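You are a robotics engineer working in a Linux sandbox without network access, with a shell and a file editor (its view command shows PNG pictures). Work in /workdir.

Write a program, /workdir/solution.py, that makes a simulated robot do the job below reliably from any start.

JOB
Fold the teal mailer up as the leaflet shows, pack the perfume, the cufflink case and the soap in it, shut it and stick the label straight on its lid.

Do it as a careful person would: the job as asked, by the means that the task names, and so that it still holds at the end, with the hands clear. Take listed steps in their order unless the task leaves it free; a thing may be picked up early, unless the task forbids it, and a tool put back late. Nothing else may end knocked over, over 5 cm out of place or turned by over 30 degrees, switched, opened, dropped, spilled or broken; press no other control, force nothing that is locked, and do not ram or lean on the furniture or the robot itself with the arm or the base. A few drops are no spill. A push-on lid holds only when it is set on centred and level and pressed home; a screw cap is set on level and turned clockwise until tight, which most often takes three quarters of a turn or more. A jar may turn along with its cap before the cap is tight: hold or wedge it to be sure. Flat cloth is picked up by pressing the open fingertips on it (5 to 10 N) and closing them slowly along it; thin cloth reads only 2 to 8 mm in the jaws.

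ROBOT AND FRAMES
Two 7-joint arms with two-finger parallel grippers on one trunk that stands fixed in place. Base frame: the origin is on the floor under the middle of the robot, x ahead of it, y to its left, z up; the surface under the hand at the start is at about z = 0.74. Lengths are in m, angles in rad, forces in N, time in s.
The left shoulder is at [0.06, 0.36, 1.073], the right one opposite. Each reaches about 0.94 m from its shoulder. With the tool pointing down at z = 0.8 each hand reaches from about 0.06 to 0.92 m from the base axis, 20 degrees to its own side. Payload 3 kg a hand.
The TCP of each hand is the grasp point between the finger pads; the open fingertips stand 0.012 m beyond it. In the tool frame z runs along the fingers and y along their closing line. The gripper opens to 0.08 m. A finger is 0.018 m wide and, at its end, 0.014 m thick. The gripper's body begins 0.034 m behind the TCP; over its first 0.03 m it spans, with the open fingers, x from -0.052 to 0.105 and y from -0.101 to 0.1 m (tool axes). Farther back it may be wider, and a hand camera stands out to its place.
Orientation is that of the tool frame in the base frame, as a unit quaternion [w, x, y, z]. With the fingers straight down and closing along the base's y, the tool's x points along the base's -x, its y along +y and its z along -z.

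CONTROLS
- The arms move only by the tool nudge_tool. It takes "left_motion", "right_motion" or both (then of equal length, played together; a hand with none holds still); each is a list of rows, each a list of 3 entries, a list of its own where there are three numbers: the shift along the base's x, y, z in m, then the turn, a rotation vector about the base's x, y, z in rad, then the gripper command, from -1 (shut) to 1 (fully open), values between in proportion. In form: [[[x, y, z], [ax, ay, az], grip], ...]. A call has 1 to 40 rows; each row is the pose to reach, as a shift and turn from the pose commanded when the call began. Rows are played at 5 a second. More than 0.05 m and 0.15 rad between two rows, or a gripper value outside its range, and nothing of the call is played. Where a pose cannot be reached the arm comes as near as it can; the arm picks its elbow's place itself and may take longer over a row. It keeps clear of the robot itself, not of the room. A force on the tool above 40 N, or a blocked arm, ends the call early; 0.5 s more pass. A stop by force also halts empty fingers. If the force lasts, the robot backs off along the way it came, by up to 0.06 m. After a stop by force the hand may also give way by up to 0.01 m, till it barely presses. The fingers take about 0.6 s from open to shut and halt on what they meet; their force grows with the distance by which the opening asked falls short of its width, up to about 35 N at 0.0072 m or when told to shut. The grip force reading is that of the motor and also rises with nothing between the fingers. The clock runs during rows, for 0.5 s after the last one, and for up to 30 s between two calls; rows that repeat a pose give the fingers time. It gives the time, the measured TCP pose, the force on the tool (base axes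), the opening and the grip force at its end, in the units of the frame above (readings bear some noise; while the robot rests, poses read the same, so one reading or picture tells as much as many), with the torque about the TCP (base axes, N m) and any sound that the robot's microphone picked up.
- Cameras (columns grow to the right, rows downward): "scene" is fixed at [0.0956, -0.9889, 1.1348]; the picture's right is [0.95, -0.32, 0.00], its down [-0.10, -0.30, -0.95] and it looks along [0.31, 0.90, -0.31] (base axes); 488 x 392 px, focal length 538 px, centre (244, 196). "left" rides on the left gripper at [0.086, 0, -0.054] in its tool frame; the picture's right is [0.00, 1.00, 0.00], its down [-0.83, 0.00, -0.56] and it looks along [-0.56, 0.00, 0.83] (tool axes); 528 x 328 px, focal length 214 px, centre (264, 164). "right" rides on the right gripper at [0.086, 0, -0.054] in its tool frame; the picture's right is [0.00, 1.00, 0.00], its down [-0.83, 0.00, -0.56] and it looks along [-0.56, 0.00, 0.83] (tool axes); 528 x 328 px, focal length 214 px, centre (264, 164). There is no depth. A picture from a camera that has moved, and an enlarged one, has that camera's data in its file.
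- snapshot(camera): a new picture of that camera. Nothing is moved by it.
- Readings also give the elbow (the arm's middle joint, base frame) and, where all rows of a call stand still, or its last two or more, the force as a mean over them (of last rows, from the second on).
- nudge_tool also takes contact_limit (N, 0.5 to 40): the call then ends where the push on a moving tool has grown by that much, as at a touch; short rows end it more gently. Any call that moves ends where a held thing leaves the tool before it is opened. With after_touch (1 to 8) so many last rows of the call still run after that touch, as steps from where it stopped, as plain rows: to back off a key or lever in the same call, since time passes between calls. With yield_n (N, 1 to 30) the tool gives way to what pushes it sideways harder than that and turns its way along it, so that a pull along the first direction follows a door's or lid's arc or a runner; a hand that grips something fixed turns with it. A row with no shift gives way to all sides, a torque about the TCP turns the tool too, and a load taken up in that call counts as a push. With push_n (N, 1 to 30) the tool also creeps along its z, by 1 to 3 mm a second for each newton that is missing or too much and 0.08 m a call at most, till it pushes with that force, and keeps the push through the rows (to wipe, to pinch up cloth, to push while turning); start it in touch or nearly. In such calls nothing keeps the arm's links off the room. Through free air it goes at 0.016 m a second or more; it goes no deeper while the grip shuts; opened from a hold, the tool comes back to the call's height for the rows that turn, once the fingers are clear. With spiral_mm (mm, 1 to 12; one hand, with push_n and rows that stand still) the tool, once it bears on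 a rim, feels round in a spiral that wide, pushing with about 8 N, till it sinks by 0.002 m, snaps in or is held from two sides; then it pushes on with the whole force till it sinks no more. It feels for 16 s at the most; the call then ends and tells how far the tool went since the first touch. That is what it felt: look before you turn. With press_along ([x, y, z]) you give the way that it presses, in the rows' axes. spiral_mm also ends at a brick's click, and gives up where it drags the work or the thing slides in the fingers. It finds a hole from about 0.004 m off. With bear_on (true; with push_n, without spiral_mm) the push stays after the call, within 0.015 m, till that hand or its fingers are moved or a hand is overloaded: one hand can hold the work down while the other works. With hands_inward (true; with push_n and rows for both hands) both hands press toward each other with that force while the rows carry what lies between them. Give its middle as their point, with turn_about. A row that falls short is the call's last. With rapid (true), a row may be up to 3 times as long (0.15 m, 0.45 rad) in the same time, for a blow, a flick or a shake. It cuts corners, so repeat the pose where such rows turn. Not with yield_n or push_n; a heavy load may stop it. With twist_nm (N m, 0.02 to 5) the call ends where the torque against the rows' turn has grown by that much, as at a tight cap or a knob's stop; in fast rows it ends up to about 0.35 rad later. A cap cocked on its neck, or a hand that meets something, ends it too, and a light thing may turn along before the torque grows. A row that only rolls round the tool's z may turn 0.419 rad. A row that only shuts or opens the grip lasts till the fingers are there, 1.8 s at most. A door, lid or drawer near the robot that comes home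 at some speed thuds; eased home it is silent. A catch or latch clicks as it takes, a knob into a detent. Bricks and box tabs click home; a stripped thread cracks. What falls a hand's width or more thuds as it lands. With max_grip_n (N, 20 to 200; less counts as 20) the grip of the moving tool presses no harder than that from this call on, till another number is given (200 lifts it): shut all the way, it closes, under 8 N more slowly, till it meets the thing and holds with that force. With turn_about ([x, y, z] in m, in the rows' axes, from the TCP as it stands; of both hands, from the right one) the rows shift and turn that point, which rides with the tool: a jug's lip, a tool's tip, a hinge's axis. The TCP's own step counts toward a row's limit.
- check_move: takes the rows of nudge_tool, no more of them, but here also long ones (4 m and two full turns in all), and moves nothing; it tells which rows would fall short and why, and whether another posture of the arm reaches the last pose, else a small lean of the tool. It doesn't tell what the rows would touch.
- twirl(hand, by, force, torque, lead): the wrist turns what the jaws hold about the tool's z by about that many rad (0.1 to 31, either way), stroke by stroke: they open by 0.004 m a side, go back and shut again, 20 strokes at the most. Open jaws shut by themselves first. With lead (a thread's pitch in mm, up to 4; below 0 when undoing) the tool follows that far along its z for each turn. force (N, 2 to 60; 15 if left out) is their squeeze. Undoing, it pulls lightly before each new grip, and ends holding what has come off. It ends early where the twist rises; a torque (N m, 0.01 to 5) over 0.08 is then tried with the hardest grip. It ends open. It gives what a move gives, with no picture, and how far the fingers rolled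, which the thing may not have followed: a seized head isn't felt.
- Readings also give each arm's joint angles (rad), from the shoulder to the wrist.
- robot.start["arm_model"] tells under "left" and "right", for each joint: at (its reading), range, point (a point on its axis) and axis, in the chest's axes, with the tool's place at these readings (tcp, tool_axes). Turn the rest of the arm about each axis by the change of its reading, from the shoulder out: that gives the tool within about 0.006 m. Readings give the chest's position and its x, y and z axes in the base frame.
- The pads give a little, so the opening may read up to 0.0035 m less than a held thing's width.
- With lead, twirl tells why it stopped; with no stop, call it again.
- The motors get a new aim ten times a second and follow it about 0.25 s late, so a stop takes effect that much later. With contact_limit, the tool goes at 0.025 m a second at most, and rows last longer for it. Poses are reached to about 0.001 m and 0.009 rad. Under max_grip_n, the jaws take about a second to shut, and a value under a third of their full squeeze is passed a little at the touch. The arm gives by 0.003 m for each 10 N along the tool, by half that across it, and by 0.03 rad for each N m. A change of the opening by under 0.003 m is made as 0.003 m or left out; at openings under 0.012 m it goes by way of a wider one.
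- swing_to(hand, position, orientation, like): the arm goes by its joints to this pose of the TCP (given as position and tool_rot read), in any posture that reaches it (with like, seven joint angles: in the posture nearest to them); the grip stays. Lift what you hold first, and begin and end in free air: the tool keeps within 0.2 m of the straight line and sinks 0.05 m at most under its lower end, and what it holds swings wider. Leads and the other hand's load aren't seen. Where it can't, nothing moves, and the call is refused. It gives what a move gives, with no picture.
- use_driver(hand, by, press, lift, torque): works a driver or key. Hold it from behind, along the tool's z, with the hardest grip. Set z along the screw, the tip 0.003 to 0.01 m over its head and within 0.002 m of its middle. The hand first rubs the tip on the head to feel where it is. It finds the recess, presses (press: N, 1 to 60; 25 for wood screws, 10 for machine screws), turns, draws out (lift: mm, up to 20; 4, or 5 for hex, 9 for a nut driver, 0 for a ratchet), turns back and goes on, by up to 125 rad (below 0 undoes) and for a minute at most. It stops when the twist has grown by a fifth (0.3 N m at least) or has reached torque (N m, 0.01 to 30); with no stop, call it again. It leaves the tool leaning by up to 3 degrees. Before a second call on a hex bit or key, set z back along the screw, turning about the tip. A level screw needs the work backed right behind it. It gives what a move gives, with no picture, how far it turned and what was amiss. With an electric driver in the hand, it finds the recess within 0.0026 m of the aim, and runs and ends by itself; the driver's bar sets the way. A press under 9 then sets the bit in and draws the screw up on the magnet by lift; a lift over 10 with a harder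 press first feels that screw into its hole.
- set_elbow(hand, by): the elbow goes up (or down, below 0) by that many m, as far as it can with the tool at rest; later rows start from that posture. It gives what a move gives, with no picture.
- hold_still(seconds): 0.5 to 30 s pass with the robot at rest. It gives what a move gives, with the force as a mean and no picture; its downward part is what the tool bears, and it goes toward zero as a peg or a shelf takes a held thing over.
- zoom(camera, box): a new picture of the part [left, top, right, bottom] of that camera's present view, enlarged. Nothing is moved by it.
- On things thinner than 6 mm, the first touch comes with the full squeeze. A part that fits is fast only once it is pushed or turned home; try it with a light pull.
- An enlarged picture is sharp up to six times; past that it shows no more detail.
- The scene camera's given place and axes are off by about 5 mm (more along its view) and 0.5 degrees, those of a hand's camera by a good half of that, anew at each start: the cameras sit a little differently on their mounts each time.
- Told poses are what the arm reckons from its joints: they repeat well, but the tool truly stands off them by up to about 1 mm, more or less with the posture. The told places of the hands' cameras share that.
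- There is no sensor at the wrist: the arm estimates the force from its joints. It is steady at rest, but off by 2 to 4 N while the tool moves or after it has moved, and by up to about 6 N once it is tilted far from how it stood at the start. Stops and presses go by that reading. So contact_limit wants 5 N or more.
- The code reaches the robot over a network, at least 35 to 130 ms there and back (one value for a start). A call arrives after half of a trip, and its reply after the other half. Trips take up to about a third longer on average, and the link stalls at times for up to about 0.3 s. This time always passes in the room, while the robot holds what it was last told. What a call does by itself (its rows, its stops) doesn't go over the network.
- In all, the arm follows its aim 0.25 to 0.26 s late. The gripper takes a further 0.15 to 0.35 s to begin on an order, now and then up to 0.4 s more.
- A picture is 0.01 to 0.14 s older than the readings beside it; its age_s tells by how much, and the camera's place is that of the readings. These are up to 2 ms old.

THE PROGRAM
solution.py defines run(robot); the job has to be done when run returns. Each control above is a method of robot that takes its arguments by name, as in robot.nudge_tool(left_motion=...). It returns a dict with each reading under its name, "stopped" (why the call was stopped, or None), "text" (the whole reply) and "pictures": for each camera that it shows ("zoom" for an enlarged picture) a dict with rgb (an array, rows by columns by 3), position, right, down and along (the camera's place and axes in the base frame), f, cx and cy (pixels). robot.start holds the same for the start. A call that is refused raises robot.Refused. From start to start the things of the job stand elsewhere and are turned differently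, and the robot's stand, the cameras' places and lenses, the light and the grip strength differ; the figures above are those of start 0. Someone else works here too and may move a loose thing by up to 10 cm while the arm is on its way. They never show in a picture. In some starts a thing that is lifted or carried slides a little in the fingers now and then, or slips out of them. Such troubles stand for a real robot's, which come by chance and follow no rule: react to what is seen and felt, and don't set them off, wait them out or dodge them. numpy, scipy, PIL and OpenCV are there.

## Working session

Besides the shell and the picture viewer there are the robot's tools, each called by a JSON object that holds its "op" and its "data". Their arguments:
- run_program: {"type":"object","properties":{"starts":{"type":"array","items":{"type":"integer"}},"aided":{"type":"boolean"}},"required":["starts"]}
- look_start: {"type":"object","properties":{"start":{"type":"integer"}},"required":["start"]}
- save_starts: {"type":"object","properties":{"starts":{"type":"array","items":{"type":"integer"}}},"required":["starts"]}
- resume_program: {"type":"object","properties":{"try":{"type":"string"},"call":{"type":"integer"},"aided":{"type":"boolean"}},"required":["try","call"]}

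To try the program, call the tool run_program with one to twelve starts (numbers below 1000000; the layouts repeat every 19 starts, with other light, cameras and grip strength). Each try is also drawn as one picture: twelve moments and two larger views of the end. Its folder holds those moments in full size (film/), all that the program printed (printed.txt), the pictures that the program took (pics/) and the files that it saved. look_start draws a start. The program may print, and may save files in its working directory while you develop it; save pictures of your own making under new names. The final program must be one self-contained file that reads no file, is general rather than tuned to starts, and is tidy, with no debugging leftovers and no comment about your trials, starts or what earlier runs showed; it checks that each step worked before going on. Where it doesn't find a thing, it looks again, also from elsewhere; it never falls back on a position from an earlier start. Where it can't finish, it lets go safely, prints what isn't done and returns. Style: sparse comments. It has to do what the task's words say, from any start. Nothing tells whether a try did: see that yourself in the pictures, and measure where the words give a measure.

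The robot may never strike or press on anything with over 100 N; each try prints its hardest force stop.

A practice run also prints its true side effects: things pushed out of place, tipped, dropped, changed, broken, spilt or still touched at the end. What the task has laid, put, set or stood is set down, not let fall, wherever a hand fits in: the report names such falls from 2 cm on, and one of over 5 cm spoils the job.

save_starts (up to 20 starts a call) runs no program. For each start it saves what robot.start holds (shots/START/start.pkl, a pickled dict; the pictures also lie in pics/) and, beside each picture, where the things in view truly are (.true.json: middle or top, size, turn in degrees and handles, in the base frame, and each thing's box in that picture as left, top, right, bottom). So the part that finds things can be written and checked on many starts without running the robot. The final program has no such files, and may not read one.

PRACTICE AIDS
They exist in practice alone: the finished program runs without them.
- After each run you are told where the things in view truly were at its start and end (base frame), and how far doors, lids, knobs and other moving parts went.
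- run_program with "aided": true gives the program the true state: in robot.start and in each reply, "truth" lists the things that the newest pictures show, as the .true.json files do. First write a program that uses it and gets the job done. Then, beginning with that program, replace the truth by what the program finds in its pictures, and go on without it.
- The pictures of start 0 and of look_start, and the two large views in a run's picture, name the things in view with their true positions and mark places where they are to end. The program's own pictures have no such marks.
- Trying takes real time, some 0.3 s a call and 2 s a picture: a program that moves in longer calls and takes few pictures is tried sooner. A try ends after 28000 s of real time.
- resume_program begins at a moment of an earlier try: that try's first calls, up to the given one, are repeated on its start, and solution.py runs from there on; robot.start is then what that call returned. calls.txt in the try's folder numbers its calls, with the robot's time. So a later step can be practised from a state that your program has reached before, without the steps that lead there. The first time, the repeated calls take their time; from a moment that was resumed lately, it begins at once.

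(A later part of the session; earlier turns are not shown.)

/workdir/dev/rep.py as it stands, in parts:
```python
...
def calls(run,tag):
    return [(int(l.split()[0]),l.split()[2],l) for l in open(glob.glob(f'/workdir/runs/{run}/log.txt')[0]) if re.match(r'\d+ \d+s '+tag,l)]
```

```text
truly, at the start (base frame, m): teal mailer middle [0.521, 0.025, 0.741], turned -122.0 degrees; perfume middle [0.691, 0.272, 0.751], turned 139.0 degrees; teal mailer inside top [0.525, 0.022, 0.743], turned -122.0 degrees; cufflink case middle [0.472, 0.348, 0.75], turned -145.0 degrees; soap middle [0.726, 0.109, 0.749], turned -31.0 degrees; label middle [0.534, -0.399, 0.815], turned -60.0 degrees; teal mailer right lid wing middle [0.62, -0.156, 0.741], turned to 0.0 degrees (shut 90.0, open 0.0); teal mailer right back ear middle [0.537, -0.118, 0.741], turned to 0.0 degrees (shut 90.0, open 0.0); teal mailer lid middle [0.672, -0.069, 0.741], turned to -0.0 degrees (shut 90.0, open 0.0); teal mailer back wall middle [0.598, -0.023, 0.741], turned to -0.0 degrees (shut 90.0, open 0.0); teal mailer left front ear middle [0.506, 0.168, 0.741], turned to -0.0 degrees (shut 90.0, open 0.0); teal mailer right outer wall middle [0.458, -0.079, 0.741], turned to -0.0 degrees (shut 90.0, open 0.0); teal mailer tuck flap middle [0.744, -0.113, 0.741], turned to -0.0 degrees (shut 90.0, open 0.0); label feeder middle [0.569, -0.378, 0.777], turned -60.0 degrees; teal mailer left inner wall middle [0.621, 0.185, 0.741], turned to 0.0 degrees (shut 90.0, open 0.0); teal mailer left wall top middle [0.603, 0.157, 0.741], turned to 0.0 degrees (shut 90.0, open 0.0)
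truly, at the end (base frame, m): label middle [0.503, 0.022, 0.802], turned -88.0 degrees; teal mailer right wall top middle [0.503, -0.031, 0.803], turned to 79.2 degrees (shut 90.0, open 0.0); teal mailer left wall top middle [0.496, 0.144, 0.803], turned to 77.4 degrees (shut 90.0, open 0.0); teal mailer right outer wall middle [0.504, -0.034, 0.772], turned to 89.6 degrees (shut 90.0, open 0.0); teal mailer right lid wing middle [0.504, -0.022, 0.778], turned to 91.3 degrees (shut 90.0, open 0.0); teal mailer left outer wall middle [0.495, 0.147, 0.772], turned to 89.7 degrees (shut 90.0, open 0.0); teal mailer right inner wall middle [0.503, -0.027, 0.774], turned to 100.0 degrees (shut 90.0, open 0.0); teal mailer left inner wall middle [0.496, 0.14, 0.774], turned to 101.7 degrees (shut 90.0, open 0.0); teal mailer lid middle [0.5, 0.056, 0.8], turned to 91.5 degrees (shut 90.0, open 0.0); teal mailer front wall middle [0.44, 0.054, 0.772], turned to 89.6 degrees (shut 90.0, open 0.0); teal mailer back wall middle [0.558, 0.059, 0.772], turned to 90.8 degrees (shut 90.0, open 0.0); label feeder middle [0.57, -0.378, 0.777], turned -60.0 degrees
truly, parts that move: teal mailer right lid wing turns from 90 (shut) to 0 (open) degrees: 0 at the start, 0 to 161.6 on the way, 91.3 at the end; teal mailer right back ear turns from 90 (shut) to 0 (open) degrees: 0 at the start, -19.3 to 90 on the way, 89.5 at the end; teal mailer lid turns from 90 (shut) to 0 (open) degrees: -0 at the start, -2.2 to 91.5 on the way, 91.5 at the end; teal mailer back wall turns from 90 (shut) to 0 (open) degrees: -0 at the start, -0 to 144.8 on the way, 90.8 at the end; teal mailer left front ear turns from 90 (shut) to 0 (open) degrees: -0 at the start, -21.6 to 90 on the way, 89.5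 at the end; teal mailer right outer wall turns from 90 (shut) to 0 (open) degrees: -0 at the start, -0 to 90.4 on the way, 89.6 at the end; teal mailer tuck flap turns from 90 (shut) to 0 (open) degrees: -0 at the start, -0.2 to 106.2 on the way, 88 at the end; teal mailer left inner wall turns from 90 (shut) to 0 (open) degrees: 0 at the start, 0 to 123.4 on the way, 101.7 at the end

start 143: the program ran to its end; ended at 967 s after 477 calls; force stops 1, the hardest at 640 N; side effects: none; picture: runs/085_start143/film.png
truly, at the start (base frame, m): teal mailer middle [0.519, -0.127, 0.741], turned -106.0 degrees; perfume middle [0.67, 0.195, 0.751], turned -120.0 degrees; teal mailer inside top [0.523, -0.128, 0.743], turned -106.0 degrees; cufflink case middle [0.512, 0.173, 0.75], turned -55.0 degrees; soap middle [0.465, 0.291, 0.749], turned -179.0 degrees; label middle [0.64, -0.405, 0.815], turned -120.0 degrees; teal mailer left inner wall middle [0.571, 0.054, 0.741], turned to 0.0 degrees (shut 90.0, open 0.0); teal mailer right outer wall middle [0.485, -0.243, 0.741], turned to -0.0 degrees (shut 90.0, open 0.0); teal mailer left wall top middle [0.562, 0.022, 0.741], turned to 0.0 degrees (shut 90.0, open 0.0); teal mailer right wall top middle [0.475, -0.276, 0.741], turned to 0.0 degrees (shut 90.0, open 0.0); teal mailer right front ear middle [0.402, -0.211, 0.741], turned to -0.0 degrees (shut 90.0, open 0.0); teal mailer right back ear middle [0.572, -0.261, 0.741], turned to 0.0 degrees (shut 90.0, open 0.0); teal mailer right inner wall middle [0.466, -0.308, 0.741], turned to 0.0 degrees (shut 90.0, open 0.0); teal mailer front wall middle [0.433, -0.102, 0.741], turned to 0.0 degrees (shut 90.0, open 0.0); teal mailer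 back wall middle [0.605, -0.152, 0.741], turned to -0.0 degrees (shut 90.0, open 0.0); teal mailer left outer wall middle [0.553, -0.01, 0.741], turned to -0.0 degrees (shut 90.0, open 0.0)
truly, at the end (base frame, m): label middle [0.497, 0.02, 0.802], turned -86.0 degrees; teal mailer right wall top middle [0.498, -0.034, 0.803], turned to 78.1 degrees (shut 90.0, open 0.0); teal mailer left wall top middle [0.485, 0.141, 0.803], turned to 77.3 degrees (shut 90.0, open 0.0); teal mailer right outer wall middle [0.498, -0.037, 0.772], turned to 89.7 degrees (shut 90.0, open 0.0); teal mailer right lid wing middle [0.498, -0.025, 0.778], turned to 91.8 degrees (shut 90.0, open 0.0); teal mailer right inner wall middle [0.497, -0.03, 0.774], turned to 101.1 degrees (shut 90.0, open 0.0); teal mailer left outer wall middle [0.484, 0.145, 0.772], turned to 89.7 degrees (shut 90.0, open 0.0); teal mailer left inner wall middle [0.485, 0.138, 0.774], turned to 101.8 degrees (shut 90.0, open 0.0); teal mailer lid middle [0.492, 0.054, 0.8], turned to 91.5 degrees (shut 90.0, open 0.0); teal mailer front wall middle [0.432, 0.049, 0.772], turned to 89.6 degrees (shut 90.0, open 0.0); label feeder middle [0.676, -0.425, 0.777], turned -121.0 degrees
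truly, parts that move: teal mailer left inner wall turns from 90 (shut) to 0 (open) degrees: 0 at the start, 0 to 125.7 on the way, 101.8 at the end; teal mailer right outer wall turns from 90 (shut) to 0 (open) degrees: -0 at the start, -0 to 90.5 on the way, 89.7 at the end; teal mailer left wall top turns from 90 (shut) to 0 (open) degrees: 0 at the start, -0.3 to 79.5 on the way, 77.3 at the end; teal mailer right wall top turns from 90 (shut) to 0 (open) degrees: 0 at the start, -0.9 to 79.5 on the way, 78.1 at the end; teal mailer right front ear turns from 90 (shut) to 0 (open) degrees: -0 at the start, -19.2 to 91.2 on the way, 89.5 at the end; teal mailer right back ear turns from 90 (shut) to 0 (open) degrees: 0 at the start, -18.1 to 90.6 on the way, 89.5 at the end; teal mailer right inner wall turns from 90 (shut) to 0 (open) degrees: 0 at the start, 0 to 127.2 on the way, 101.1 at the end; teal mailer front wall turns from 90 (shut) to 0 (open) degrees: 0 at the start, 0 to 143.3 on the way, 89.6 at the end

start 144: the program ran to its end; ended at 906 s after 431 calls; force stops 1, the hardest at 40 N; side effects: none; picture: runs/085_start144/film.png
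truly, at the start (base frame, m): teal mailer middle [0.422, 0.006, 0.741], turned -109.0 degrees; perfume middle [0.517, 0.285, 0.751], turned 5.0 degrees; teal mailer inside top [0.426, 0.005, 0.743], turned -109.0 degrees; cufflink case middle [0.402, 0.272, 0.75], turned 68.0 degrees; soap middle [0.607, 0.198, 0.749], turned 39.0 degrees; label middle [0.443, -0.446, 0.815], turned -89.0 degrees; teal mailer tuck flap middle [0.669, -0.08, 0.741], turned to -0.0 degrees (shut 90.0, open 0.0); teal mailer right lid wing middle [0.557, -0.149, 0.741], turned to 0.0 degrees (shut 90.0, open 0.0); teal mailer lid middle [0.59, -0.052, 0.741], turned to -0.0 degrees (shut 90.0, open 0.0); teal mailer right back ear middle [0.468, -0.13, 0.741], turned to 0.0 degrees (shut 90.0, open 0.0); teal mailer back wall middle [0.507, -0.023, 0.741], turned to -0.0 degrees (shut 90.0, open 0.0); teal mailer left inner wall middle [0.485, 0.184, 0.741], turned to 0.0 degrees (shut 90.0, open 0.0); teal mailer left lid wing middle [0.624, 0.044, 0.741], turned to 0.0 degrees (shut 90.0, open 0.0); teal mailer left wall top middle [0.474, 0.153, 0.741], turned to 0.0 degrees (shut 90.0, open 0.0); teal mailer left outer wall middle [0.463, 0.121, 0.741], turned to -0.0 degrees (shut 90.0, open 0.0); teal mailer left back ear middle [0.543, 0.084, 0.741], turned to 0.0 degrees (shut 90.0, open 0.0)
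truly, at the end (base frame, m): label middle [0.514, -0.025, 0.802], turned -87.0 degrees; teal mailer left wall top middle [0.506, 0.096, 0.803], turned to 77.7 degrees (shut 90.0, open 0.0); teal mailer right wall top middle [0.513, -0.079, 0.803], turned to 78.4 degrees (shut 90.0, open 0.0); teal mailer left outer wall middle [0.506, 0.1, 0.772], turned to 89.7 degrees (shut 90.0, open 0.0); teal mailer left inner wall middle [0.506, 0.093, 0.774], turned to 101.4 degrees (shut 90.0, open 0.0); teal mailer right outer wall middle [0.513, -0.082, 0.772], turned to 89.7 degrees (shut 90.0, open 0.0); teal mailer right lid wing middle [0.513, -0.07, 0.778], turned to 91.0 degrees (shut 90.0, open 0.0); teal mailer right inner wall middle [0.513, -0.075, 0.774], turned to 100.8 degrees (shut 90.0, open 0.0); teal mailer lid middle [0.51, 0.009, 0.8], turned to 91.5 degrees (shut 90.0, open 0.0); teal mailer front wall middle [0.45, 0.007, 0.772], turned to 89.6 degrees (shut 90.0, open 0.0); label feeder middle [0.485, -0.445, 0.777], turned -90.0 degrees; leaflet middle [0.806, 0.211, 0.873], turned -91.0 degrees
truly, parts that move: teal mailer tuck flap turns from 90 (shut) to 0 (open) degrees: -0 at the start, -0 to 105 on the way, 88 at the end; teal mailer right lid wing turns from 90 (shut) to 0 (open) degrees: 0 at the start, 0 to 161.3 on the way, 91 at the end; teal mailer lid turns from 90 (shut) to 0 (open) degrees: -0 at the start, -2.3 to 91.5 on the way, 91.5 at the end; teal mailer right back ear turns from 90 (shut) to 0 (open) degrees: 0 at the start, -17.4 to 90.1 on the way, 89.5 at the end; teal mailer back wall turns from 90 (shut) to 0 (open) degrees: -0 at the start, -0 to 144 on the way, 90.8 at the end; teal mailer left inner wall turns from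 90 (shut) to 0 (open) degrees: 0 at the start, 0 to 124 on the way, 101.4 at the end; teal mailer left lid wing turns from 90 (shut) to 0 (open) degrees: 0 at the start, -14.7 to 162.4 on the way, 91.9 at the end; teal mailer left wall top turns from 90 (shut) to 0 (open) degrees: 0 at the start, 0 to 79.6 on the way, 77.7 at the end

start 145: the program ran to its end; ended at 847 s after 424 calls; force stops 0; side effects: none; picture: runs/085_start145/film.png
truly, at the start (base frame, m): teal mailer middle [0.519, 0.013, 0.741], turned -117.0 degrees; perfume middle [0.721, 0.167, 0.751], turned 149.0 degrees; teal mailer inside top [0.523, 0.011, 0.743], turned -117.0 degrees; cufflink case middle [0.647, 0.266, 0.75], turned 118.0 degrees; soap middle [0.458, 0.368, 0.749], turned 159.0 degrees; label middle [0.664, -0.324, 0.815], turned -97.0 degrees; teal mailer right lid wing middle [0.633, -0.158, 0.741], turned to 0.0 degrees (shut 90.0, open 0.0); teal mailer right back ear middle [0.547, -0.128, 0.741], turned to 0.0 degrees (shut 90.0, open 0.0); teal mailer lid middle [0.678, -0.067, 0.741], turned to -0.0 degrees (shut 90.0, open 0.0); teal mailer back wall middle [0.599, -0.027, 0.741], turned to -0.0 degrees (shut 90.0, open 0.0); teal mailer left front ear middle [0.491, 0.154, 0.741], turned to -0.0 degrees (shut 90.0, open 0.0); teal mailer left inner wall middle [0.604, 0.182, 0.741], turned to 0.0 degrees (shut 90.0, open 0.0); teal mailer tuck flap middle [0.753, -0.104, 0.741], turned to -0.0 degrees (shut 90.0, open 0.0); teal mailer left wall top middle [0.589, 0.152, 0.741], turned to 0.0 degrees (shut 90.0, open 0.0); teal mailer left outer wall middle [0.574, 0.122, 0.741], turned to -0.0 degrees (shut 90.0, open 0.0); label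 feeder middle [0.705, -0.33, 0.777], turned -97.0 degrees
truly, at the end (base frame, m): label middle [0.525, 0.024, 0.802], turned -89.0 degrees; teal mailer right wall top middle [0.524, -0.029, 0.803], turned to 78.3 degrees (shut 90.0, open 0.0); teal mailer left wall top middle [0.516, 0.146, 0.803], turned to 77.9 degrees (shut 90.0, open 0.0); teal mailer right outer wall middle [0.524, -0.033, 0.772], turned to 89.7 degrees (shut 90.0, open 0.0); teal mailer right lid wing middle [0.524, -0.021, 0.778], turned to 91.5 degrees (shut 90.0, open 0.0); teal mailer left outer wall middle [0.516, 0.149, 0.772], turned to 89.7 degrees (shut 90.0, open 0.0); teal mailer right inner wall middle [0.524, -0.026, 0.774], turned to 100.8 degrees (shut 90.0, open 0.0); teal mailer left inner wall middle [0.516, 0.142, 0.774], turned to 101.3 degrees (shut 90.0, open 0.0); teal mailer lid middle [0.521, 0.058, 0.8], turned to 91.5 degrees (shut 90.0, open 0.0); teal mailer front wall middle [0.461, 0.056, 0.772], turned to 89.6 degrees (shut 90.0, open 0.0); teal mailer tuck flap middle [0.464, 0.056, 0.771], turned to 88.0 degrees (shut 90.0, open 0.0); label feeder middle [0.705, -0.33, 0.777], turned -97.0 degrees
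truly, parts that move: teal mailer right lid wing turns from 90 (shut) to 0 (open) degrees: 0 at the start, 0 to 161.3 on the way, 91.5 at the end; teal mailer right back ear turns from 90 (shut) to 0 (open) degrees: 0 at the start, -20 to 90.1 on the way, 89.5 at the end; teal mailer lid turns from 90 (shut) to 0 (open) degrees: -0 at the start, -1.7 to 91.5 on the way, 91.5 at the end; teal mailer back wall turns from 90 (shut) to 0 (open) degrees: -0 at the start, -0 to 145 on the way, 90.8 at the end; teal mailer left front ear turns from 90 (shut) to 0 (open) degrees: -0 at the start, -5.4 to 90 on the way, 89.5 at the end; teal mailer left inner wall turns from 90 (shut) to 0 (open) degrees: 0 at the start, 0 to 123.6 on the way, 101.3 at the end; teal mailer tuck flap turns from 90 (shut) to 0 (open) degrees: -0 at the start, -0 to 103.7 on the way, 88 at the end; teal mailer left wall top turns from 90 (shut) to 0 (open) degrees: 0 at the start, 0 to 79.9 on the way, 77.9 at the end

start 146: the program ran to its end; ended at 887 s after 442 calls; force stops 0; side effects: none; picture: runs/085_start146/film.png
truly, at the start (base frame, m): teal mailer middle [0.384, 0.046, 0.741], turned -105.0 degrees; perfume middle [0.35, 0.379, 0.751], turned -155.0 degrees; teal mailer inside top [0.387, 0.045, 0.743], turned -105.0 degrees; cufflink case middle [0.492, 0.363, 0.75], turned 98.0 degrees; soap middle [0.567, 0.214, 0.749], turned 152.0 degrees; label middle [0.528, -0.254, 0.815], turned -112.0 degrees; teal mailer right back ear middle [0.438, -0.086, 0.741], turned to 0.0 degrees (shut 90.0, open 0.0); teal mailer right lid wing middle [0.528, -0.099, 0.741], turned to 0.0 degrees (shut 90.0, open 0.0); teal mailer back wall middle [0.47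, 0.023, 0.741], turned to -0.0 degrees (shut 90.0, open 0.0); teal mailer lid middle [0.555, -0.001, 0.741], turned to -0.0 degrees (shut 90.0, open 0.0); teal mailer right outer wall middle [0.351, -0.071, 0.741], turned to -0.0 degrees (shut 90.0, open 0.0); teal mailer right wall top middle [0.342, -0.103, 0.741], turned to 0.0 degrees (shut 90.0, open 0.0); teal mailer right inner wall middle [0.333, -0.135, 0.741], turned to 0.0 degrees (shut 90.0, open 0.0); teal mailer tuck flap middle [0.636, -0.023, 0.741], turned to -0.0 degrees (shut 90.0, open 0.0); label feeder middle [0.567, -0.269, 0.777], turned -112.0 degrees; teal mailer left inner wall middle [0.434, 0.228, 0.741], turned to 0.0 degrees (shut 90.0, open 0.0)
truly, at the end (base frame, m): label middle [0.449, 0.1, 0.802], turned -87.0 degrees; teal mailer left wall top middle [0.438, 0.221, 0.803], turned to 78.4 degrees (shut 90.0, open 0.0); teal mailer right wall top middle [0.449, 0.046, 0.803], turned to 78.1 degrees (shut 90.0, open 0.0); teal mailer left outer wall middle [0.438, 0.224, 0.772], turned to 89.7 degrees (shut 90.0, open 0.0); teal mailer right outer wall middle [0.449, 0.042, 0.772], turned to 89.7 degrees (shut 90.0, open 0.0); teal mailer right lid wing middle [0.449, 0.054, 0.778], turned to 91.1 degrees (shut 90.0, open 0.0); teal mailer left inner wall middle [0.439, 0.217, 0.774], turned to 100.8 degrees (shut 90.0, open 0.0); teal mailer right inner wall middle [0.449, 0.05, 0.774], turned to 101.0 degrees (shut 90.0, open 0.0); teal mailer lid middle [0.444, 0.133, 0.8], turned to 91.5 degrees (shut 90.0, open 0.0); teal mailer front wall middle [0.385, 0.13, 0.772], turned to 89.6 degrees (shut 90.0, open 0.0); teal mailer back wall middle [0.502, 0.137, 0.772], turned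 to 90.8 degrees (shut 90.0, open 0.0); label feeder middle [0.567, -0.269, 0.777], turned -112.0 degrees; leaflet middle [0.762, 0.165, 0.873], turned -86.0 degrees
truly, parts that move: teal mailer right back ear turns from 90 (shut) to 0 (open) degrees: 0 at the start, -19.4 to 90.1 on the way, 89.5 at the end; teal mailer right lid wing turns from 90 (shut) to 0 (open) degrees: 0 at the start, 0 to 160.9 on the way, 91.1 at the end; teal mailer back wall turns from 90 (shut) to 0 (open) degrees: -0 at the start, -0 to 144.8 on the way, 90.8 at the end; teal mailer lid turns from 90 (shut) to 0 (open) degrees: -0 at the start, -2 to 91.5 on the way, 91.5 at the end; teal mailer right outer wall turns from 90 (shut) to 0 (open) degrees: -0 at the start, -0 to 90.5 on the way, 89.7 at the end; teal mailer right wall top turns from 90 (shut) to 0 (open) degrees: 0 at the start, -0.1 to 79.6 on the way, 78.1 at the end; teal mailer right inner wall turns from 90 (shut) to 0 (open) degrees: 0 at the start, 0 to 126 on the way, 101 at the end; teal mailer tuck flap turns from 90 (shut) to 0 (open) degrees: -0 at the start, -0 to 104.4 on the way, 88 at the end

start 147: the program ran to its end; ended at 933 s after 469 calls; force stops 1, the hardest at 40 N; side effects: none; picture: runs/085_start147/film.png
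truly, at the start (base frame, m): teal mailer middle [0.436, -0.068, 0.741], turned -176.0 degrees; perfume middle [0.524, 0.227, 0.751], turned 131.0 degrees; teal mailer inside top [0.437, -0.072, 0.743], turned -176.0 degrees; cufflink case middle [0.607, 0.119, 0.75], turned -32.0 degrees; soap middle [0.415, 0.246, 0.749], turned 44.0 degrees; label middle [0.608, -0.464, 0.815], turned -65.0 degrees; teal mailer left front ear middle [0.543, 0.028, 0.741], turned to -0.0 degrees (shut 90.0, open 0.0); teal mailer front wall middle [0.429, 0.021, 0.741], turned to 0.0 degrees (shut 90.0, open 0.0); teal mailer left lid wing middle [0.552, -0.238, 0.741], turned to 0.0 degrees (shut 90.0, open 0.0); label feeder middle [0.645, -0.446, 0.777], turned -65.0 degrees; teal mailer right front ear middle [0.316, 0.011, 0.741], turned to -0.0 degrees (shut 90.0, open 0.0); teal mailer left back ear middle [0.556, -0.147, 0.741], turned to 0.0 degrees (shut 90.0, open 0.0); teal mailer left outer wall middle [0.557, -0.059, 0.741], turned to -0.0 degrees (shut 90.0, open 0.0); leaflet middle [0.838, 0.185, 0.873], turned -92.0 degrees; teal mailer left wall top middle [0.591, -0.056, 0.741], turned to 0.0 degrees (shut 90.0, open 0.0); teal mailer left inner wall middle [0.624, -0.054, 0.741], turned to 0.0 degrees (shut 90.0, open 0.0)
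truly, at the end (base frame, m): label middle [0.486, 0.027, 0.802], turned -86.0 degrees; teal mailer right wall top middle [0.487, -0.028, 0.803], turned to 78.5 degrees (shut 90.0, open 0.0); teal mailer left wall top middle [0.475, 0.147, 0.803], turned to 77.7 degrees (shut 90.0, open 0.0); teal mailer right lid wing middle [0.487, -0.019, 0.778], turned to 90.7 degrees (shut 90.0, open 0.0); teal mailer right outer wall middle [0.487, -0.031, 0.772], turned to 89.7 degrees (shut 90.0, open 0.0); teal mailer left outer wall middle [0.475, 0.15, 0.772], turned to 89.7 degrees (shut 90.0, open 0.0); teal mailer right inner wall middle [0.486, -0.024, 0.774], turned to 100.6 degrees (shut 90.0, open 0.0); teal mailer left inner wall middle [0.475, 0.143, 0.774], turned to 101.5 degrees (shut 90.0, open 0.0); teal mailer lid middle [0.481, 0.06, 0.8], turned to 91.5 degrees (shut 90.0, open 0.0); teal mailer front wall middle [0.422, 0.055, 0.772], turned to 89.6 degrees (shut 90.0, open 0.0); teal mailer tuck flap middle [0.425, 0.056, 0.771], turned to 88.0 degrees (shut 90.0, open 0.0); leaflet middle [0.838, 0.185, 0.873], turned -92.0 degrees; label feeder middle [0.645, -0.446, 0.777], turned -65.0 degrees
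truly, parts that move: teal mailer left front ear turns from 90 (shut) to 0 (open) degrees: -0 at the start, -27.9 to 91.9 on the way, 89.5 at the end; teal mailer front wall turns from 90 (shut) to 0 (open) degrees: 0 at the start, 0 to 146.9 on the way, 89.6 at the end; teal mailer left lid wing turns from 90 (shut) to 0 (open) degrees: 0 at the start, -13.9 to 160.7 on the way, 90.7 at the end; teal mailer right front ear turns from 90 (shut) to 0 (open) degrees: -0 at the start, -27.9 to 90.5 on the way, 89.5 at the end; teal mailer left back ear turns from 90 (shut) to 0 (open) degrees: 0 at the start, -18.3 to 91.9 on the way, 89.5 at the end; teal mailer left outer wall turns from 90 (shut) to 0 (open) degrees: -0 at the start, -0 to 90.5 on the way, 89.7 at the end; teal mailer left wall top turns from 90 (shut) to 0 (open) degrees: 0 at the start, 0 to 79.7 on the way, 77.7 at the end; teal mailer left inner wall turns from 90 (shut) to 0 (open) degrees: 0 at the start, 0 to 126.2 on the way, 101.5 at the end
```

```bash
cd /workdir; for s in 139 140 142 143 144 147; do echo "== $s"; grep -n -i "force\|stop" runs/085_start$s/calls.txt | cut -c1-260 | head -8; done; head -5 runs/085_start143/calls.txt | cut -c1-300; ls runs/085_start143
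```

```text
== 139
== 140
== 142
== 143
== 144
== 147
1 2.0 s nudge_tool
2 2.1 s snapshot
3 2.2 s snapshot
4 5.4 s nudge_tool
5 5.5 s snapshot
calls.txt
film
film.png
pics
printed.txt
solution.py
```

```bash
cd /workdir; cat runs/085_start143/printed.txt; awk '{print $4,$5,$6,$7,$8,$9}' runs/085_start143/calls.txt | sort | uniq -c; ls runs/085_start143/film runs/085_start143/pics | head -40; ls runs/085_start143/pics | wc -l; cat dev/un.py | head -40
```

```text
    348 nudge_tool     
    117 snapshot     
     12 swing_to     
runs/085_start143/film:
00_0s.png
01_36s.png
02_74s.png
03_111s.png
04_161s.png
05_226s.png
06_312s.png
07_438s.png
08_613s.png
09_721s.png
10_848s.png
11_967s.png

runs/085_start143/pics:
000_left.json
000_left.png
000_right.json
000_right.png
000_scene.json
000_scene.png
002_left.json
002_left.png
003_right.json
003_right.png
006_left.json
006_left.png
007_right.json
007_right.png
009_left.json
009_left.png
010_right.json
010_right.png
014_right.json
014_right.png
018_left.json
018_left.png
022_left.json
022_left.png
034_left.json
240
from lib import *
import json,glob
from PIL import Image
def rawpic(f):
    j=json.load(open(f[:-4]+'.json'));j['rgb']=np.array(Image.open(f).convert('RGB'));return j
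CT=np.array([[0,1,0],[-.83,0,-.56],[-.56,0,.83]]).T;CT=CT/np.linalg.norm(CT,axis=0)
def hand_of(j,w=80):
    A=np.array([j['right'],j['down'],j['along']]).T;R=Rot.from_matrix(A@CT.T).as_matrix();return Pose(np.array(j['position'])*1000-R@(86,0,-54),R,w)
def files(run): return [f for f in sorted(glob.glob(f'/workdir/runs/{run}/pics/*.png')) if '/000_' not in f]
def pic(f,cams,others=()):
    j=rawpic(f);h=f[:-4].split('_')[-1];return Picture(j,cams[h],hand_hulls(hand_of(j))[4:]+[P for q in others for P in hand_hulls(q)])
def pair(fs,cams):
    q=[hand_of(rawpic(f)) for f in fs];return [pic(f,cams,[q[1-i]]) for i,f in enumerate(fs)]
def survey(run):
    F=files(run);cams={h:Camera() for h in HANDS};m=Mailer();P=pair(F[0:2],cams)+pair(F[2:4],cams)+pair(F[4:6],cams)
    m.state[:3],match=search(overhead(P[2:4],'teal',CARD),ringed([p[3] for p in m.panels.values()],25),range(-180,180,4))
    return cams,calibrate(m,P)
def shut_box(run,cams,F):
    m=Mailer();m.lock('left');m.lock('right');m['lid']=90;m['tuck']=90;m['left wing']=m['right wing']=90;return m
```

View /workdir/runs/085_start143/film.png

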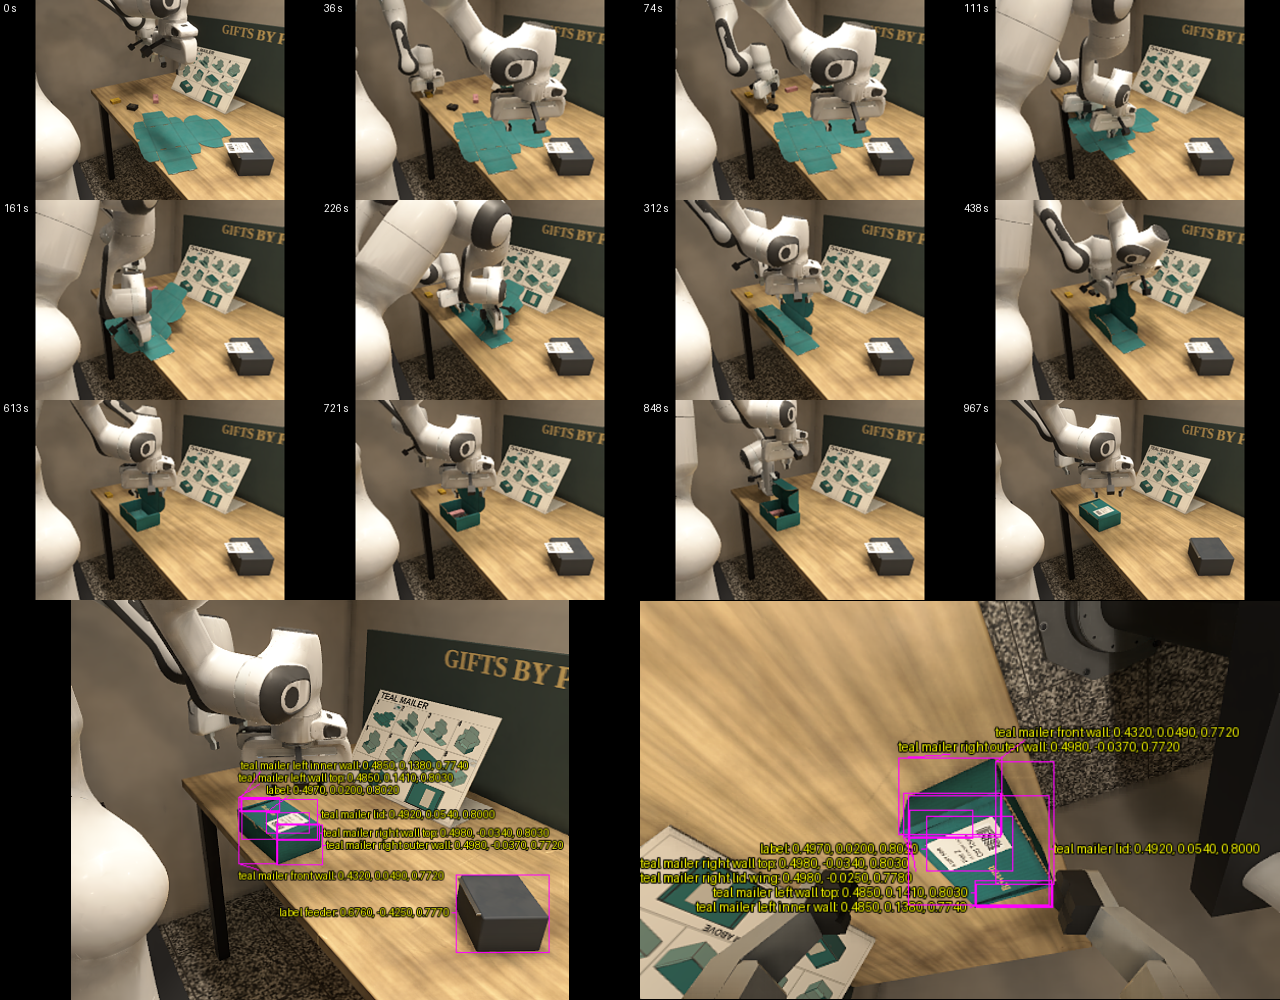

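```bash
cd /workdir && cat > /tmp/seq.py <<'E'
import sys
def seq(s):
    L=[l.split() for l in open(f'/workdir/runs/{s}/calls.txt')];out=[];t0=0;line=''
    for n,t,_,k in L:
        t=float(t)
        if k=='snapshot':
            line+=' P'
        else:
            if line.endswith('P') and len(line)>60: out.append(line);line=''
            if not line: line=f'[{n} {t0:.0f}s]'
            line+=f" {'S' if k=='swing_to' else ''}{t-t0:.1f}"
        t0=t
    return out+[line]
for s in sys.argv[1:]: print('==',s);print('\n'.join(seq(s)))
E
python3 /tmp/seq.py 085_start143 085_start145
```

```text
== 085_start143
[1 0s] 2.0 P P 3.2 P P 2.5 P P 4.5 1.0 P 5.2 1.4 P 3.6 1.4 P 2.4 1.7 1.0 3.5 2.2 2.2 3.5 1.0 P
[28 43s] 2.7 1.0 P 1.2 3.5 P 2.4 1.2 1.0 2.6 2.3 2.3 1.2 1.0 P
[43 66s] 2.5 1.0 P 1.2 3.5 P 2.6 1.7 1.0 3.4 2.2 2.4 3.5 1.0 P
[58 92s] 2.6 P 3.1 P P 2.7 S1.6 2.4 6.2 2.1 2.0 P P 2.7 2.5 2.0 1.9 2.1 S3.8 P P
[79 130s] 3.3 S1.7 2.6 3.1 2.0 3.0 3.8 6.0 4.6 1.0 2.6 P P 3.2 2.7 5.2 4.0 1.6 S2.1 P P
[100 183s] 2.4 P P 2.4 2.4 4.2 1.2 2.4 P P 4.2 2.7 2.4 2.0 1.8 2.2 1.8 1.4 8.5 1.4 2.6 2.0 3.7 P P
[125 236s] 2.4 P 2.4 2.4 P 2.4 2.5 2.9 2.3 0.9 P 2.4 S2.2 P 2.4 2.1 2.2 S4.3 P P
[145 270s] 2.4 P 2.4 2.4 P 2.4 5.1 3.2 8.6 2.0 3.7 2.4 5.0 P P
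[160 310s] 2.4 P 2.4 2.4 P 2.4 3.1 3.2 1.6 1.0 P 2.4 P 2.4 2.2 1.2 3.6 1.6 1.5 1.2 3.6 1.6 5.4 5.4 1.4 5.2 P
[187 368s] 2.4 P 2.4 2.8 2.7 2.0 3.4 10.2 2.4 2.7 P 2.5 P 2.5 3.2 S2.7 1.3 3.5 2.1 2.0 4.0 2.6 2.3 1.1 1.8 1.7 1.2 1.2 0.8 3.0 3.9 2.0 P P
[221 444s] 2.4 P 2.5 2.4 P 2.5 3.0 S1.4 3.0 1.4 1.0 P 2.4 P 2.4 2.0 1.2 3.6 1.6 1.5 1.2 3.6 1.6 5.4 5.4 1.4 5.2 P
[249 503s] 2.4 P 2.5 2.8 2.6 2.0 3.4 10.0 2.2 2.6 P 2.4 P 2.4 3.2 S2.5 1.2 3.4 2.0 2.0 2.9 2.0 1.2 1.2 1.2 1.2 0.9 3.0 2.6 P P
[280 569s] 2.4 P 2.4 2.4 P 2.4 2.9 S1.3 3.2 2.0 1.0 P 2.4 P 2.5 2.3 2.0 P P
[299 599s] 2.4 P 2.4 2.4 P 2.4 4.1 1.4 P 1.5 1.4 P 2.5 1.2 1.0 4.0 P
[316 626s] 3.5 3.6 2.2 1.8 2.6 P P 2.4 P 2.4 2.4 P 2.4 3.3 1.4 P
[332 655s] 1.6 1.6 P 2.5 1.5 1.0 2.6 P 4.3 3.6 2.2 2.2 2.6 S2.8 P P
[348 684s] 2.4 P 2.4 2.4 P 2.4 3.2 1.4 P 1.6 1.4 P 3.4 2.6 P P
[364 708s] 2.5 P 2.5 2.4 P 2.4 3.2 1.4 P 1.8 1.0 P 1.6 1.9 P 2.4 1.7 1.0 3.1 P
[384 737s] 4.5 3.6 2.2 2.0 2.6 P P 2.4 P 2.4 2.4 P 2.4 5.6 3.0 3.1 4.9 1.9 3.0 5.4 P P
[406 789s] 2.4 P 2.5 2.3 P 2.5 5.7 3.2 3.2 4.8 1.8 3.0 5.4 P P
[421 826s] 2.4 P 2.4 2.4 P 2.5 6.3 5.6 1.6 5.3 2.0 6.0 2.1 1.6 7.8 3.2 5.2 P P
[440 883s] 2.2 P 1.9 2.1 P 1.8 4.6 1.2 P 2.7 1.6 3.4 2.4 1.0 5.2 1.0 P
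[457 914s] 1.0 6.4 1.8 2.2 3.8 1.9 1.4 8.7 8.6 1.4 1.0 3.0 S2.4 P P
[472 958s] 2.2 P 1.8 2.2 P 1.8
== 085_start145
[1 0s] 1.8 P P 3.2 P P 2.0 P P 3.9 1.0 P 5.7 1.3 P 3.0 1.4 P 2.4 1.8 1.0 1.7 2.2 2.2 1.3 1.0 P
[28 37s] 2.1 1.0 P 1.2 1.4 P 2.4 1.6 0.9 3.4 2.2 2.5 1.7 1.0 P
[43 59s] 2.5 P 3.0 P P 2.3 S1.4 2.4 4.8 1.1 1.7 P P 1.5 2.4 1.9 1.2 1.7 P P
[63 87s] 2.5 S1.6 2.6 2.3 2.0 3.0 4.1 6.0 4.7 1.1 2.5 P P 2.5 2.4 3.9 1.4 1.5 P P
[83 131s] 1.6 2.4 1.7 1.2 1.6 P P 4.1 2.7 2.4 1.9 1.8 2.1 1.8 1.4 8.5 1.4 2.7 1.9 3.4 P P
[105 176s] 2.4 P 2.4 2.4 P 2.4 2.4 3.0 2.1 1.0 P 2.4 P 2.4 2.2 2.1 S4.3 P P
[124 208s] 2.4 P 2.4 2.4 P 2.4 5.1 3.2 8.5 2.0 3.5 1.6 5.0 P P
[139 246s] 2.3 P 2.4 2.3 P 2.3 2.9 3.4 1.5 1.0 P 2.4 P 2.3 2.0 1.2 3.5 1.6 1.4 1.2 3.6 1.5 5.4 5.3 1.4 5.2 P
[166 303s] 2.4 S2.3 P 2.4 2.8 2.6 1.9 3.4 9.8 2.3 2.6 P 2.4 P
[180 338s] 2.4 3.2 S2.7 1.2 3.5 2.4 2.0 3.9 2.6 2.1 2.0 1.2 1.1 1.2 1.2 1.1 1.2 1.1 0.8 3.2 3.7 2.0 P P
[204 384s] 2.4 P 2.4 2.3 P 2.4 3.6 S1.4 3.1 2.0 0.9 P 2.4 P 2.4 2.0 1.2 3.5 1.6 1.3 1.4 3.5 1.6 5.3 5.4 1.4 5.2 P
[232 442s] 2.3 P 2.4 3.1 2.5 2.0 3.4 9.7 2.0 2.6 P 2.4 P 2.4 3.2 1.2 3.5 2.4 2.0 2.1 2.1 1.2 1.1 1.2 1.1 0.8 2.9 2.6 P P
[262 505s] 2.4 P 2.4 2.4 P 2.4 3.6 1.4 P 1.3 1.4 P 2.4 1.6 0.9 3.1 P
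[279 530s] 3.5 3.5 2.0 1.8 2.5 P P 2.3 P 2.4 2.3 P 2.4 3.3 1.3 P
[295 558s] 1.5 1.4 P 2.4 1.5 1.0 3.9 P 4.3 3.5 2.4 1.9 2.6 S2.1 P P
[311 587s] 2.4 P 2.4 2.4 P 2.3 2.6 1.4 P 1.5 3.5 S1.9 P 2.4 1.6 0.9 3.1 P
[329 616s] 4.2 3.5 2.3 2.8 3.3 P P 2.4 P 2.4 2.4 P 2.4 5.5 2.9 3.2 4.7 1.8 4.1 6.1 P P
[351 670s] 2.3 P 2.4 2.3 P 2.4 5.6 3.2 3.2 4.7 1.8 3.4 5.3 P P
[366 707s] 2.4 P 2.3 2.4 P 2.4 6.2 5.6 1.6 4.5 2.0 5.9 2.2 1.5 7.8 3.1 5.2 S2.2 P P
[386 764s] 2.2 P 1.8 2.2 S2.0 P 1.7 3.9 0.9 P 2.7 1.5 3.4 2.3 1.0 4.8 0.9 P
[404 796s] 1.1 6.5 1.8 2.1 3.8 1.9 1.3 8.6 8.5 1.4 1.0 2.9 S2.0 P P
[419 839s] 2.2 P 1.8 2.2 P 1.8
```

```bash
cd /workdir; grep -n swing_to runs/085_start143/calls.txt | tr '\n' ';'; cat > solution.py <<'E'
def run(robot):
    print(robot.start.get("text", "")[:1500])
E
```

```text
64:64 102.4 s swing_to;76:76 130.3 s swing_to;80:80 135.5 s swing_to;97:97 183.2 s swing_to;137:137 258.8 s swing_to;142:142 269.9 s swing_to;202:202 409.8 s swing_to;228:228 458.9 s swing_to;264:264 544.4 s swing_to;287:287 583.4 s swing_to;345:345 683.4 s swing_to;469:469 958.1 s swing_to;
```

{"op": "resume_program", "data": {"try": "085_start143", "call": 142}}

```text
start 143: the program ran to its end; ended at 270 s after 0 calls; force stops 1, the hardest at 640 N; side effects: none; picture: runs/086_start143/film.png
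truly, at the start (base frame, m): teal mailer middle [0.519, -0.127, 0.741], turned -106.0 degrees; perfume middle [0.67, 0.195, 0.751], turned -120.0 degrees; teal mailer inside top [0.523, -0.128, 0.743], turned -106.0 degrees; cufflink case middle [0.512, 0.173, 0.75], turned -55.0 degrees; soap middle [0.465, 0.291, 0.749], turned -179.0 degrees; label middle [0.64, -0.405, 0.815], turned -120.0 degrees; teal mailer left inner wall middle [0.571, 0.054, 0.741], turned to 0.0 degrees (shut 90.0, open 0.0); teal mailer right outer wall middle [0.485, -0.243, 0.741], turned to -0.0 degrees (shut 90.0, open 0.0); teal mailer left wall top middle [0.562, 0.022, 0.741], turned to 0.0 degrees (shut 90.0, open 0.0); teal mailer right wall top middle [0.475, -0.276, 0.741], turned to 0.0 degrees (shut 90.0, open 0.0); teal mailer right front ear middle [0.402, -0.211, 0.741], turned to -0.0 degrees (shut 90.0, open 0.0); teal mailer right back ear middle [0.572, -0.261, 0.741], turned to 0.0 degrees (shut 90.0, open 0.0); teal mailer right inner wall middle [0.466, -0.308, 0.741], turned to 0.0 degrees (shut 90.0, open 0.0); teal mailer front wall middle [0.433, -0.102, 0.741], turned to 0.0 degrees (shut 90.0, open 0.0); teal mailer back wall middle [0.605, -0.152, 0.741], turned to -0.0 degrees (shut 90.0, open 0.0); teal mailer left outer wall middle [0.553, -0.01, 0.741], turned to -0.0 degrees (shut 90.0, open 0.0)
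truly, at the end (base frame, m): teal mailer middle [0.479, -0.001, 0.741], turned -90.0 degrees; perfume middle [0.719, 0.326, 0.751], turned 180.0 degrees; teal mailer inside top [0.483, -0.001, 0.743], turned -90.0 degrees; cufflink case middle [0.6, 0.345, 0.75], turned -91.0 degrees; soap middle [0.461, 0.388, 0.749], turned 90.0 degrees; label middle [0.64, -0.405, 0.815], turned -120.0 degrees; teal mailer left front ear middle [0.414, 0.113, 0.77], turned to -5.9 degrees (shut 90.0, open 0.0); teal mailer right front ear middle [0.414, -0.114, 0.77], turned to -5.9 degrees (shut 90.0, open 0.0); teal mailer left wall top middle [0.48, 0.155, 0.742], turned to -0.0 degrees (shut 90.0, open 0.0); teal mailer left inner wall middle [0.48, 0.188, 0.742], turned to 0.0 degrees (shut 90.0, open 0.0); teal mailer right inner wall middle [0.479, -0.189, 0.742], turned to 0.0 degrees (shut 90.0, open 0.0); teal mailer right wall top middle [0.479, -0.156, 0.742], turned to 0.1 degrees (shut 90.0, open 0.0); teal mailer left outer wall middle [0.48, 0.121, 0.742], turned to 0.0 degrees (shut 90.0, open 0.0); teal mailer right outer wall middle [0.479, -0.122, 0.742], turned to 0.2 degrees (shut 90.0, open 0.0); teal mailer left back ear middle [0.561, 0.113, 0.76], turned to -0.1 degrees (shut 90.0, open 0.0); teal mailer right back ear middle [0.56, -0.114, 0.76], turned to -0.0 degrees (shut 90.0, open 0.0)
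truly, parts that move: teal mailer left inner wall turns from 90 (shut) to 0 (open) degrees: 0 at the start, 0 to 0.3 on the way, 0 at the end; teal mailer right outer wall turns from 90 (shut) to 0 (open) degrees: -0 at the start, -0 to 0.2 on the way, 0.2 at the end; teal mailer left wall top turns from 90 (shut) to 0 (open) degrees: 0 at the start, -0.3 to 0.1 on the way, -0 at the end; teal mailer right wall top turns from 90 (shut) to 0 (open) degrees: 0 at the start, -0.9 to 0.1 on the way, 0.1 at the end; teal mailer right front ear turns from 90 (shut) to 0 (open) degrees: -0 at the start, -19.2 to -0 on the way, -5.9 at the end; teal mailer right back ear turns from 90 (shut) to 0 (open) degrees: 0 at the start, 0 to 0.1 on the way, -0 at the end; teal mailer right inner wall turns from 90 (shut) to 0 (open) degrees: 0 at the start, 0 to 0.9 on the way, 0 at the end; teal mailer front wall turns from 90 (shut) to 0 (open) degrees: 0 at the start, 0 to 143.3 on the way, 83.4 at the end
time_s: 269.9
left_position: [0.4417, 0.1699, 0.9521]
left_tool_rot: [0.038, 0.537, 0.842, -0.025]
left_wrist_force: [1.8, -1.4, -0.2]
left_ft_torque: [0.23, 0.26, 0.08]
left_width: 0.0801
left_grasp_force: 0.0
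left_joint angles: [0.255, -0.201, 0.204, 2.656, 0.169, 0.618, -0.813]
left_elbow: [0.071, 0.3399, 1.3988]
right_position: [0.4401, -0.1717, 0.9521]
right_tool_rot: [0.036, -0.538, 0.842, 0.024]
right_wrist_force: [0.1, 0.4, -0.5]
right_ft_torque: [-0.15, 0.01, -0.15]
right_width: 0.0798
right_grasp_force: 0.1
right_joint angles: [0.021, -0.222, 0.445, 2.656, 0.257, 0.635, -0.881]
right_elbow: [0.062, -0.3242, 1.3978]
chest position: [-0.0, 0.0005, 1.0729]
chest axes: [[1.0, 0.0, 0.0], [0.0, 1.0, 0.0], [0.0, 0.0, 1.0]]
stops so far: 1, the hardest at 640 N
```

{"op": "resume_program", "data": {"try": "085_start143", "call": 95}}

```text
start 143: the program ran to its end; ended at 180 s after 0 calls; force stops 1, the hardest at 640 N; side effects: none; picture: runs/087_start143/film.png
truly, at the start (base frame, m): teal mailer middle [0.519, -0.127, 0.741], turned -106.0 degrees; perfume middle [0.67, 0.195, 0.751], turned -120.0 degrees; teal mailer inside top [0.523, -0.128, 0.743], turned -106.0 degrees; cufflink case middle [0.512, 0.173, 0.75], turned -55.0 degrees; soap middle [0.465, 0.291, 0.749], turned -179.0 degrees; label middle [0.64, -0.405, 0.815], turned -120.0 degrees; teal mailer left inner wall middle [0.571, 0.054, 0.741], turned to 0.0 degrees (shut 90.0, open 0.0); teal mailer right outer wall middle [0.485, -0.243, 0.741], turned to -0.0 degrees (shut 90.0, open 0.0); teal mailer left wall top middle [0.562, 0.022, 0.741], turned to 0.0 degrees (shut 90.0, open 0.0); teal mailer right wall top middle [0.475, -0.276, 0.741], turned to 0.0 degrees (shut 90.0, open 0.0); teal mailer right front ear middle [0.402, -0.211, 0.741], turned to -0.0 degrees (shut 90.0, open 0.0); teal mailer right back ear middle [0.572, -0.261, 0.741], turned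 to 0.0 degrees (shut 90.0, open 0.0); teal mailer right inner wall middle [0.466, -0.308, 0.741], turned to 0.0 degrees (shut 90.0, open 0.0); teal mailer front wall middle [0.433, -0.102, 0.741], turned to 0.0 degrees (shut 90.0, open 0.0); teal mailer back wall middle [0.605, -0.152, 0.741], turned to -0.0 degrees (shut 90.0, open 0.0); teal mailer left outer wall middle [0.553, -0.01, 0.741], turned to -0.0 degrees (shut 90.0, open 0.0)
truly, at the end (base frame, m): teal mailer middle [0.452, -0.013, 0.742], turned -89.0 degrees; perfume middle [0.719, 0.326, 0.751], turned 180.0 degrees; teal mailer inside top [0.456, -0.013, 0.743], turned -89.0 degrees; cufflink case middle [0.6, 0.345, 0.75], turned -91.0 degrees; soap middle [0.461, 0.388, 0.749], turned 90.0 degrees; label middle [0.64, -0.405, 0.815], turned -120.0 degrees; teal mailer left inner wall middle [0.45, 0.176, 0.742], turned to 0.1 degrees (shut 90.0, open 0.0); teal mailer left wall top middle [0.45, 0.142, 0.742], turned to -0.1 degrees (shut 90.0, open 0.0); teal mailer right inner wall middle [0.454, -0.202, 0.741], turned to 0.1 degrees (shut 90.0, open 0.0); teal mailer right wall top middle [0.453, -0.168, 0.742], turned to -0.1 degrees (shut 90.0, open 0.0); teal mailer left outer wall middle [0.45, 0.108, 0.742], turned to 0.0 degrees (shut 90.0, open 0.0); teal mailer right outer wall middle [0.453, -0.135, 0.742], turned to 0.0 degrees (shut 90.0, open 0.0); teal mailer left back ear middle [0.531, 0.101, 0.761], turned to -0.1 degrees (shut 90.0, open 0.0); teal mailer left lid wing middle [0.596, 0.09, 0.824], turned to 8.3 degrees (shut 90.0, open 0.0); teal mailer right front ear middle [0.365, -0.128, 0.741], turned to -0.0 degrees (shut 90.0, open 0.0); teal mailer left front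 ear middle [0.362, 0.1, 0.741], turned to -0.0 degrees (shut 90.0, open 0.0)
truly, parts that move: teal mailer left inner wall turns from 90 (shut) to 0 (open) degrees: 0 at the start, 0 to 0.3 on the way, 0.1 at the end; teal mailer right outer wall turns from 90 (shut) to 0 (open) degrees: -0 at the start, -0 to 0.1 on the way, 0 at the end; teal mailer left wall top turns from 90 (shut) to 0 (open) degrees: 0 at the start, -0.3 to 0.1 on the way, -0.1 at the end; teal mailer right wall top turns from 90 (shut) to 0 (open) degrees: 0 at the start, -0.9 to 0.1 on the way, -0.1 at the end; teal mailer right front ear turns from 90 (shut) to 0 (open) degrees: -0 at the start, -0 to -0 on the way, -0 at the end; teal mailer right back ear turns from 90 (shut) to 0 (open) degrees: 0 at the start, 0 to 0.1 on the way, -0 at the end; teal mailer right inner wall turns from 90 (shut) to 0 (open) degrees: 0 at the start, 0 to 0.9 on the way, 0.1 at the end; teal mailer front wall turns from 90 (shut) to 0 (open) degrees: 0 at the start, 0 to 0 on the way, -0 at the end
time_s: 179.5
left_position: [0.4327, 0.1771, 0.9383]
left_tool_rot: [-0.076, 0.705, 0.7, -0.077]
left_wrist_force: [0.9, -2.5, 0.7]
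left_ft_torque: [0.16, 0.19, 0.03]
left_width: 0.0801
left_grasp_force: 0.0
left_joint angles: [-0.703, -0.19, 1.133, 2.503, 0.319, 0.948, -1.389]
left_elbow: [0.089, 0.2859, 1.3898]
right_position: [0.4228, -0.2068, 0.9394]
right_tool_rot: [0.075, 0.704, -0.703, -0.074]
right_wrist_force: [-0.4, 0.1, -1.2]
right_ft_torque: [0.14, 0.02, -0.24]
right_width: 0.0801
right_grasp_force: 0.1
right_joint angles: [-0.347, -0.192, 0.73, 2.574, 0.25, 0.929, -1.384]
right_elbow: [0.079, -0.3082, 1.3948]
right joints allow a turn about the tool's z of: [4.014, -2.269]
chest position: [0.0001, 0.0004, 1.0729]
chest axes: [[1.0, 0.0, -0.0001], [0.0, 1.0, 0.0001], [0.0001, -0.0001, 1.0]]
stops so far: 1, the hardest at 640 N
```

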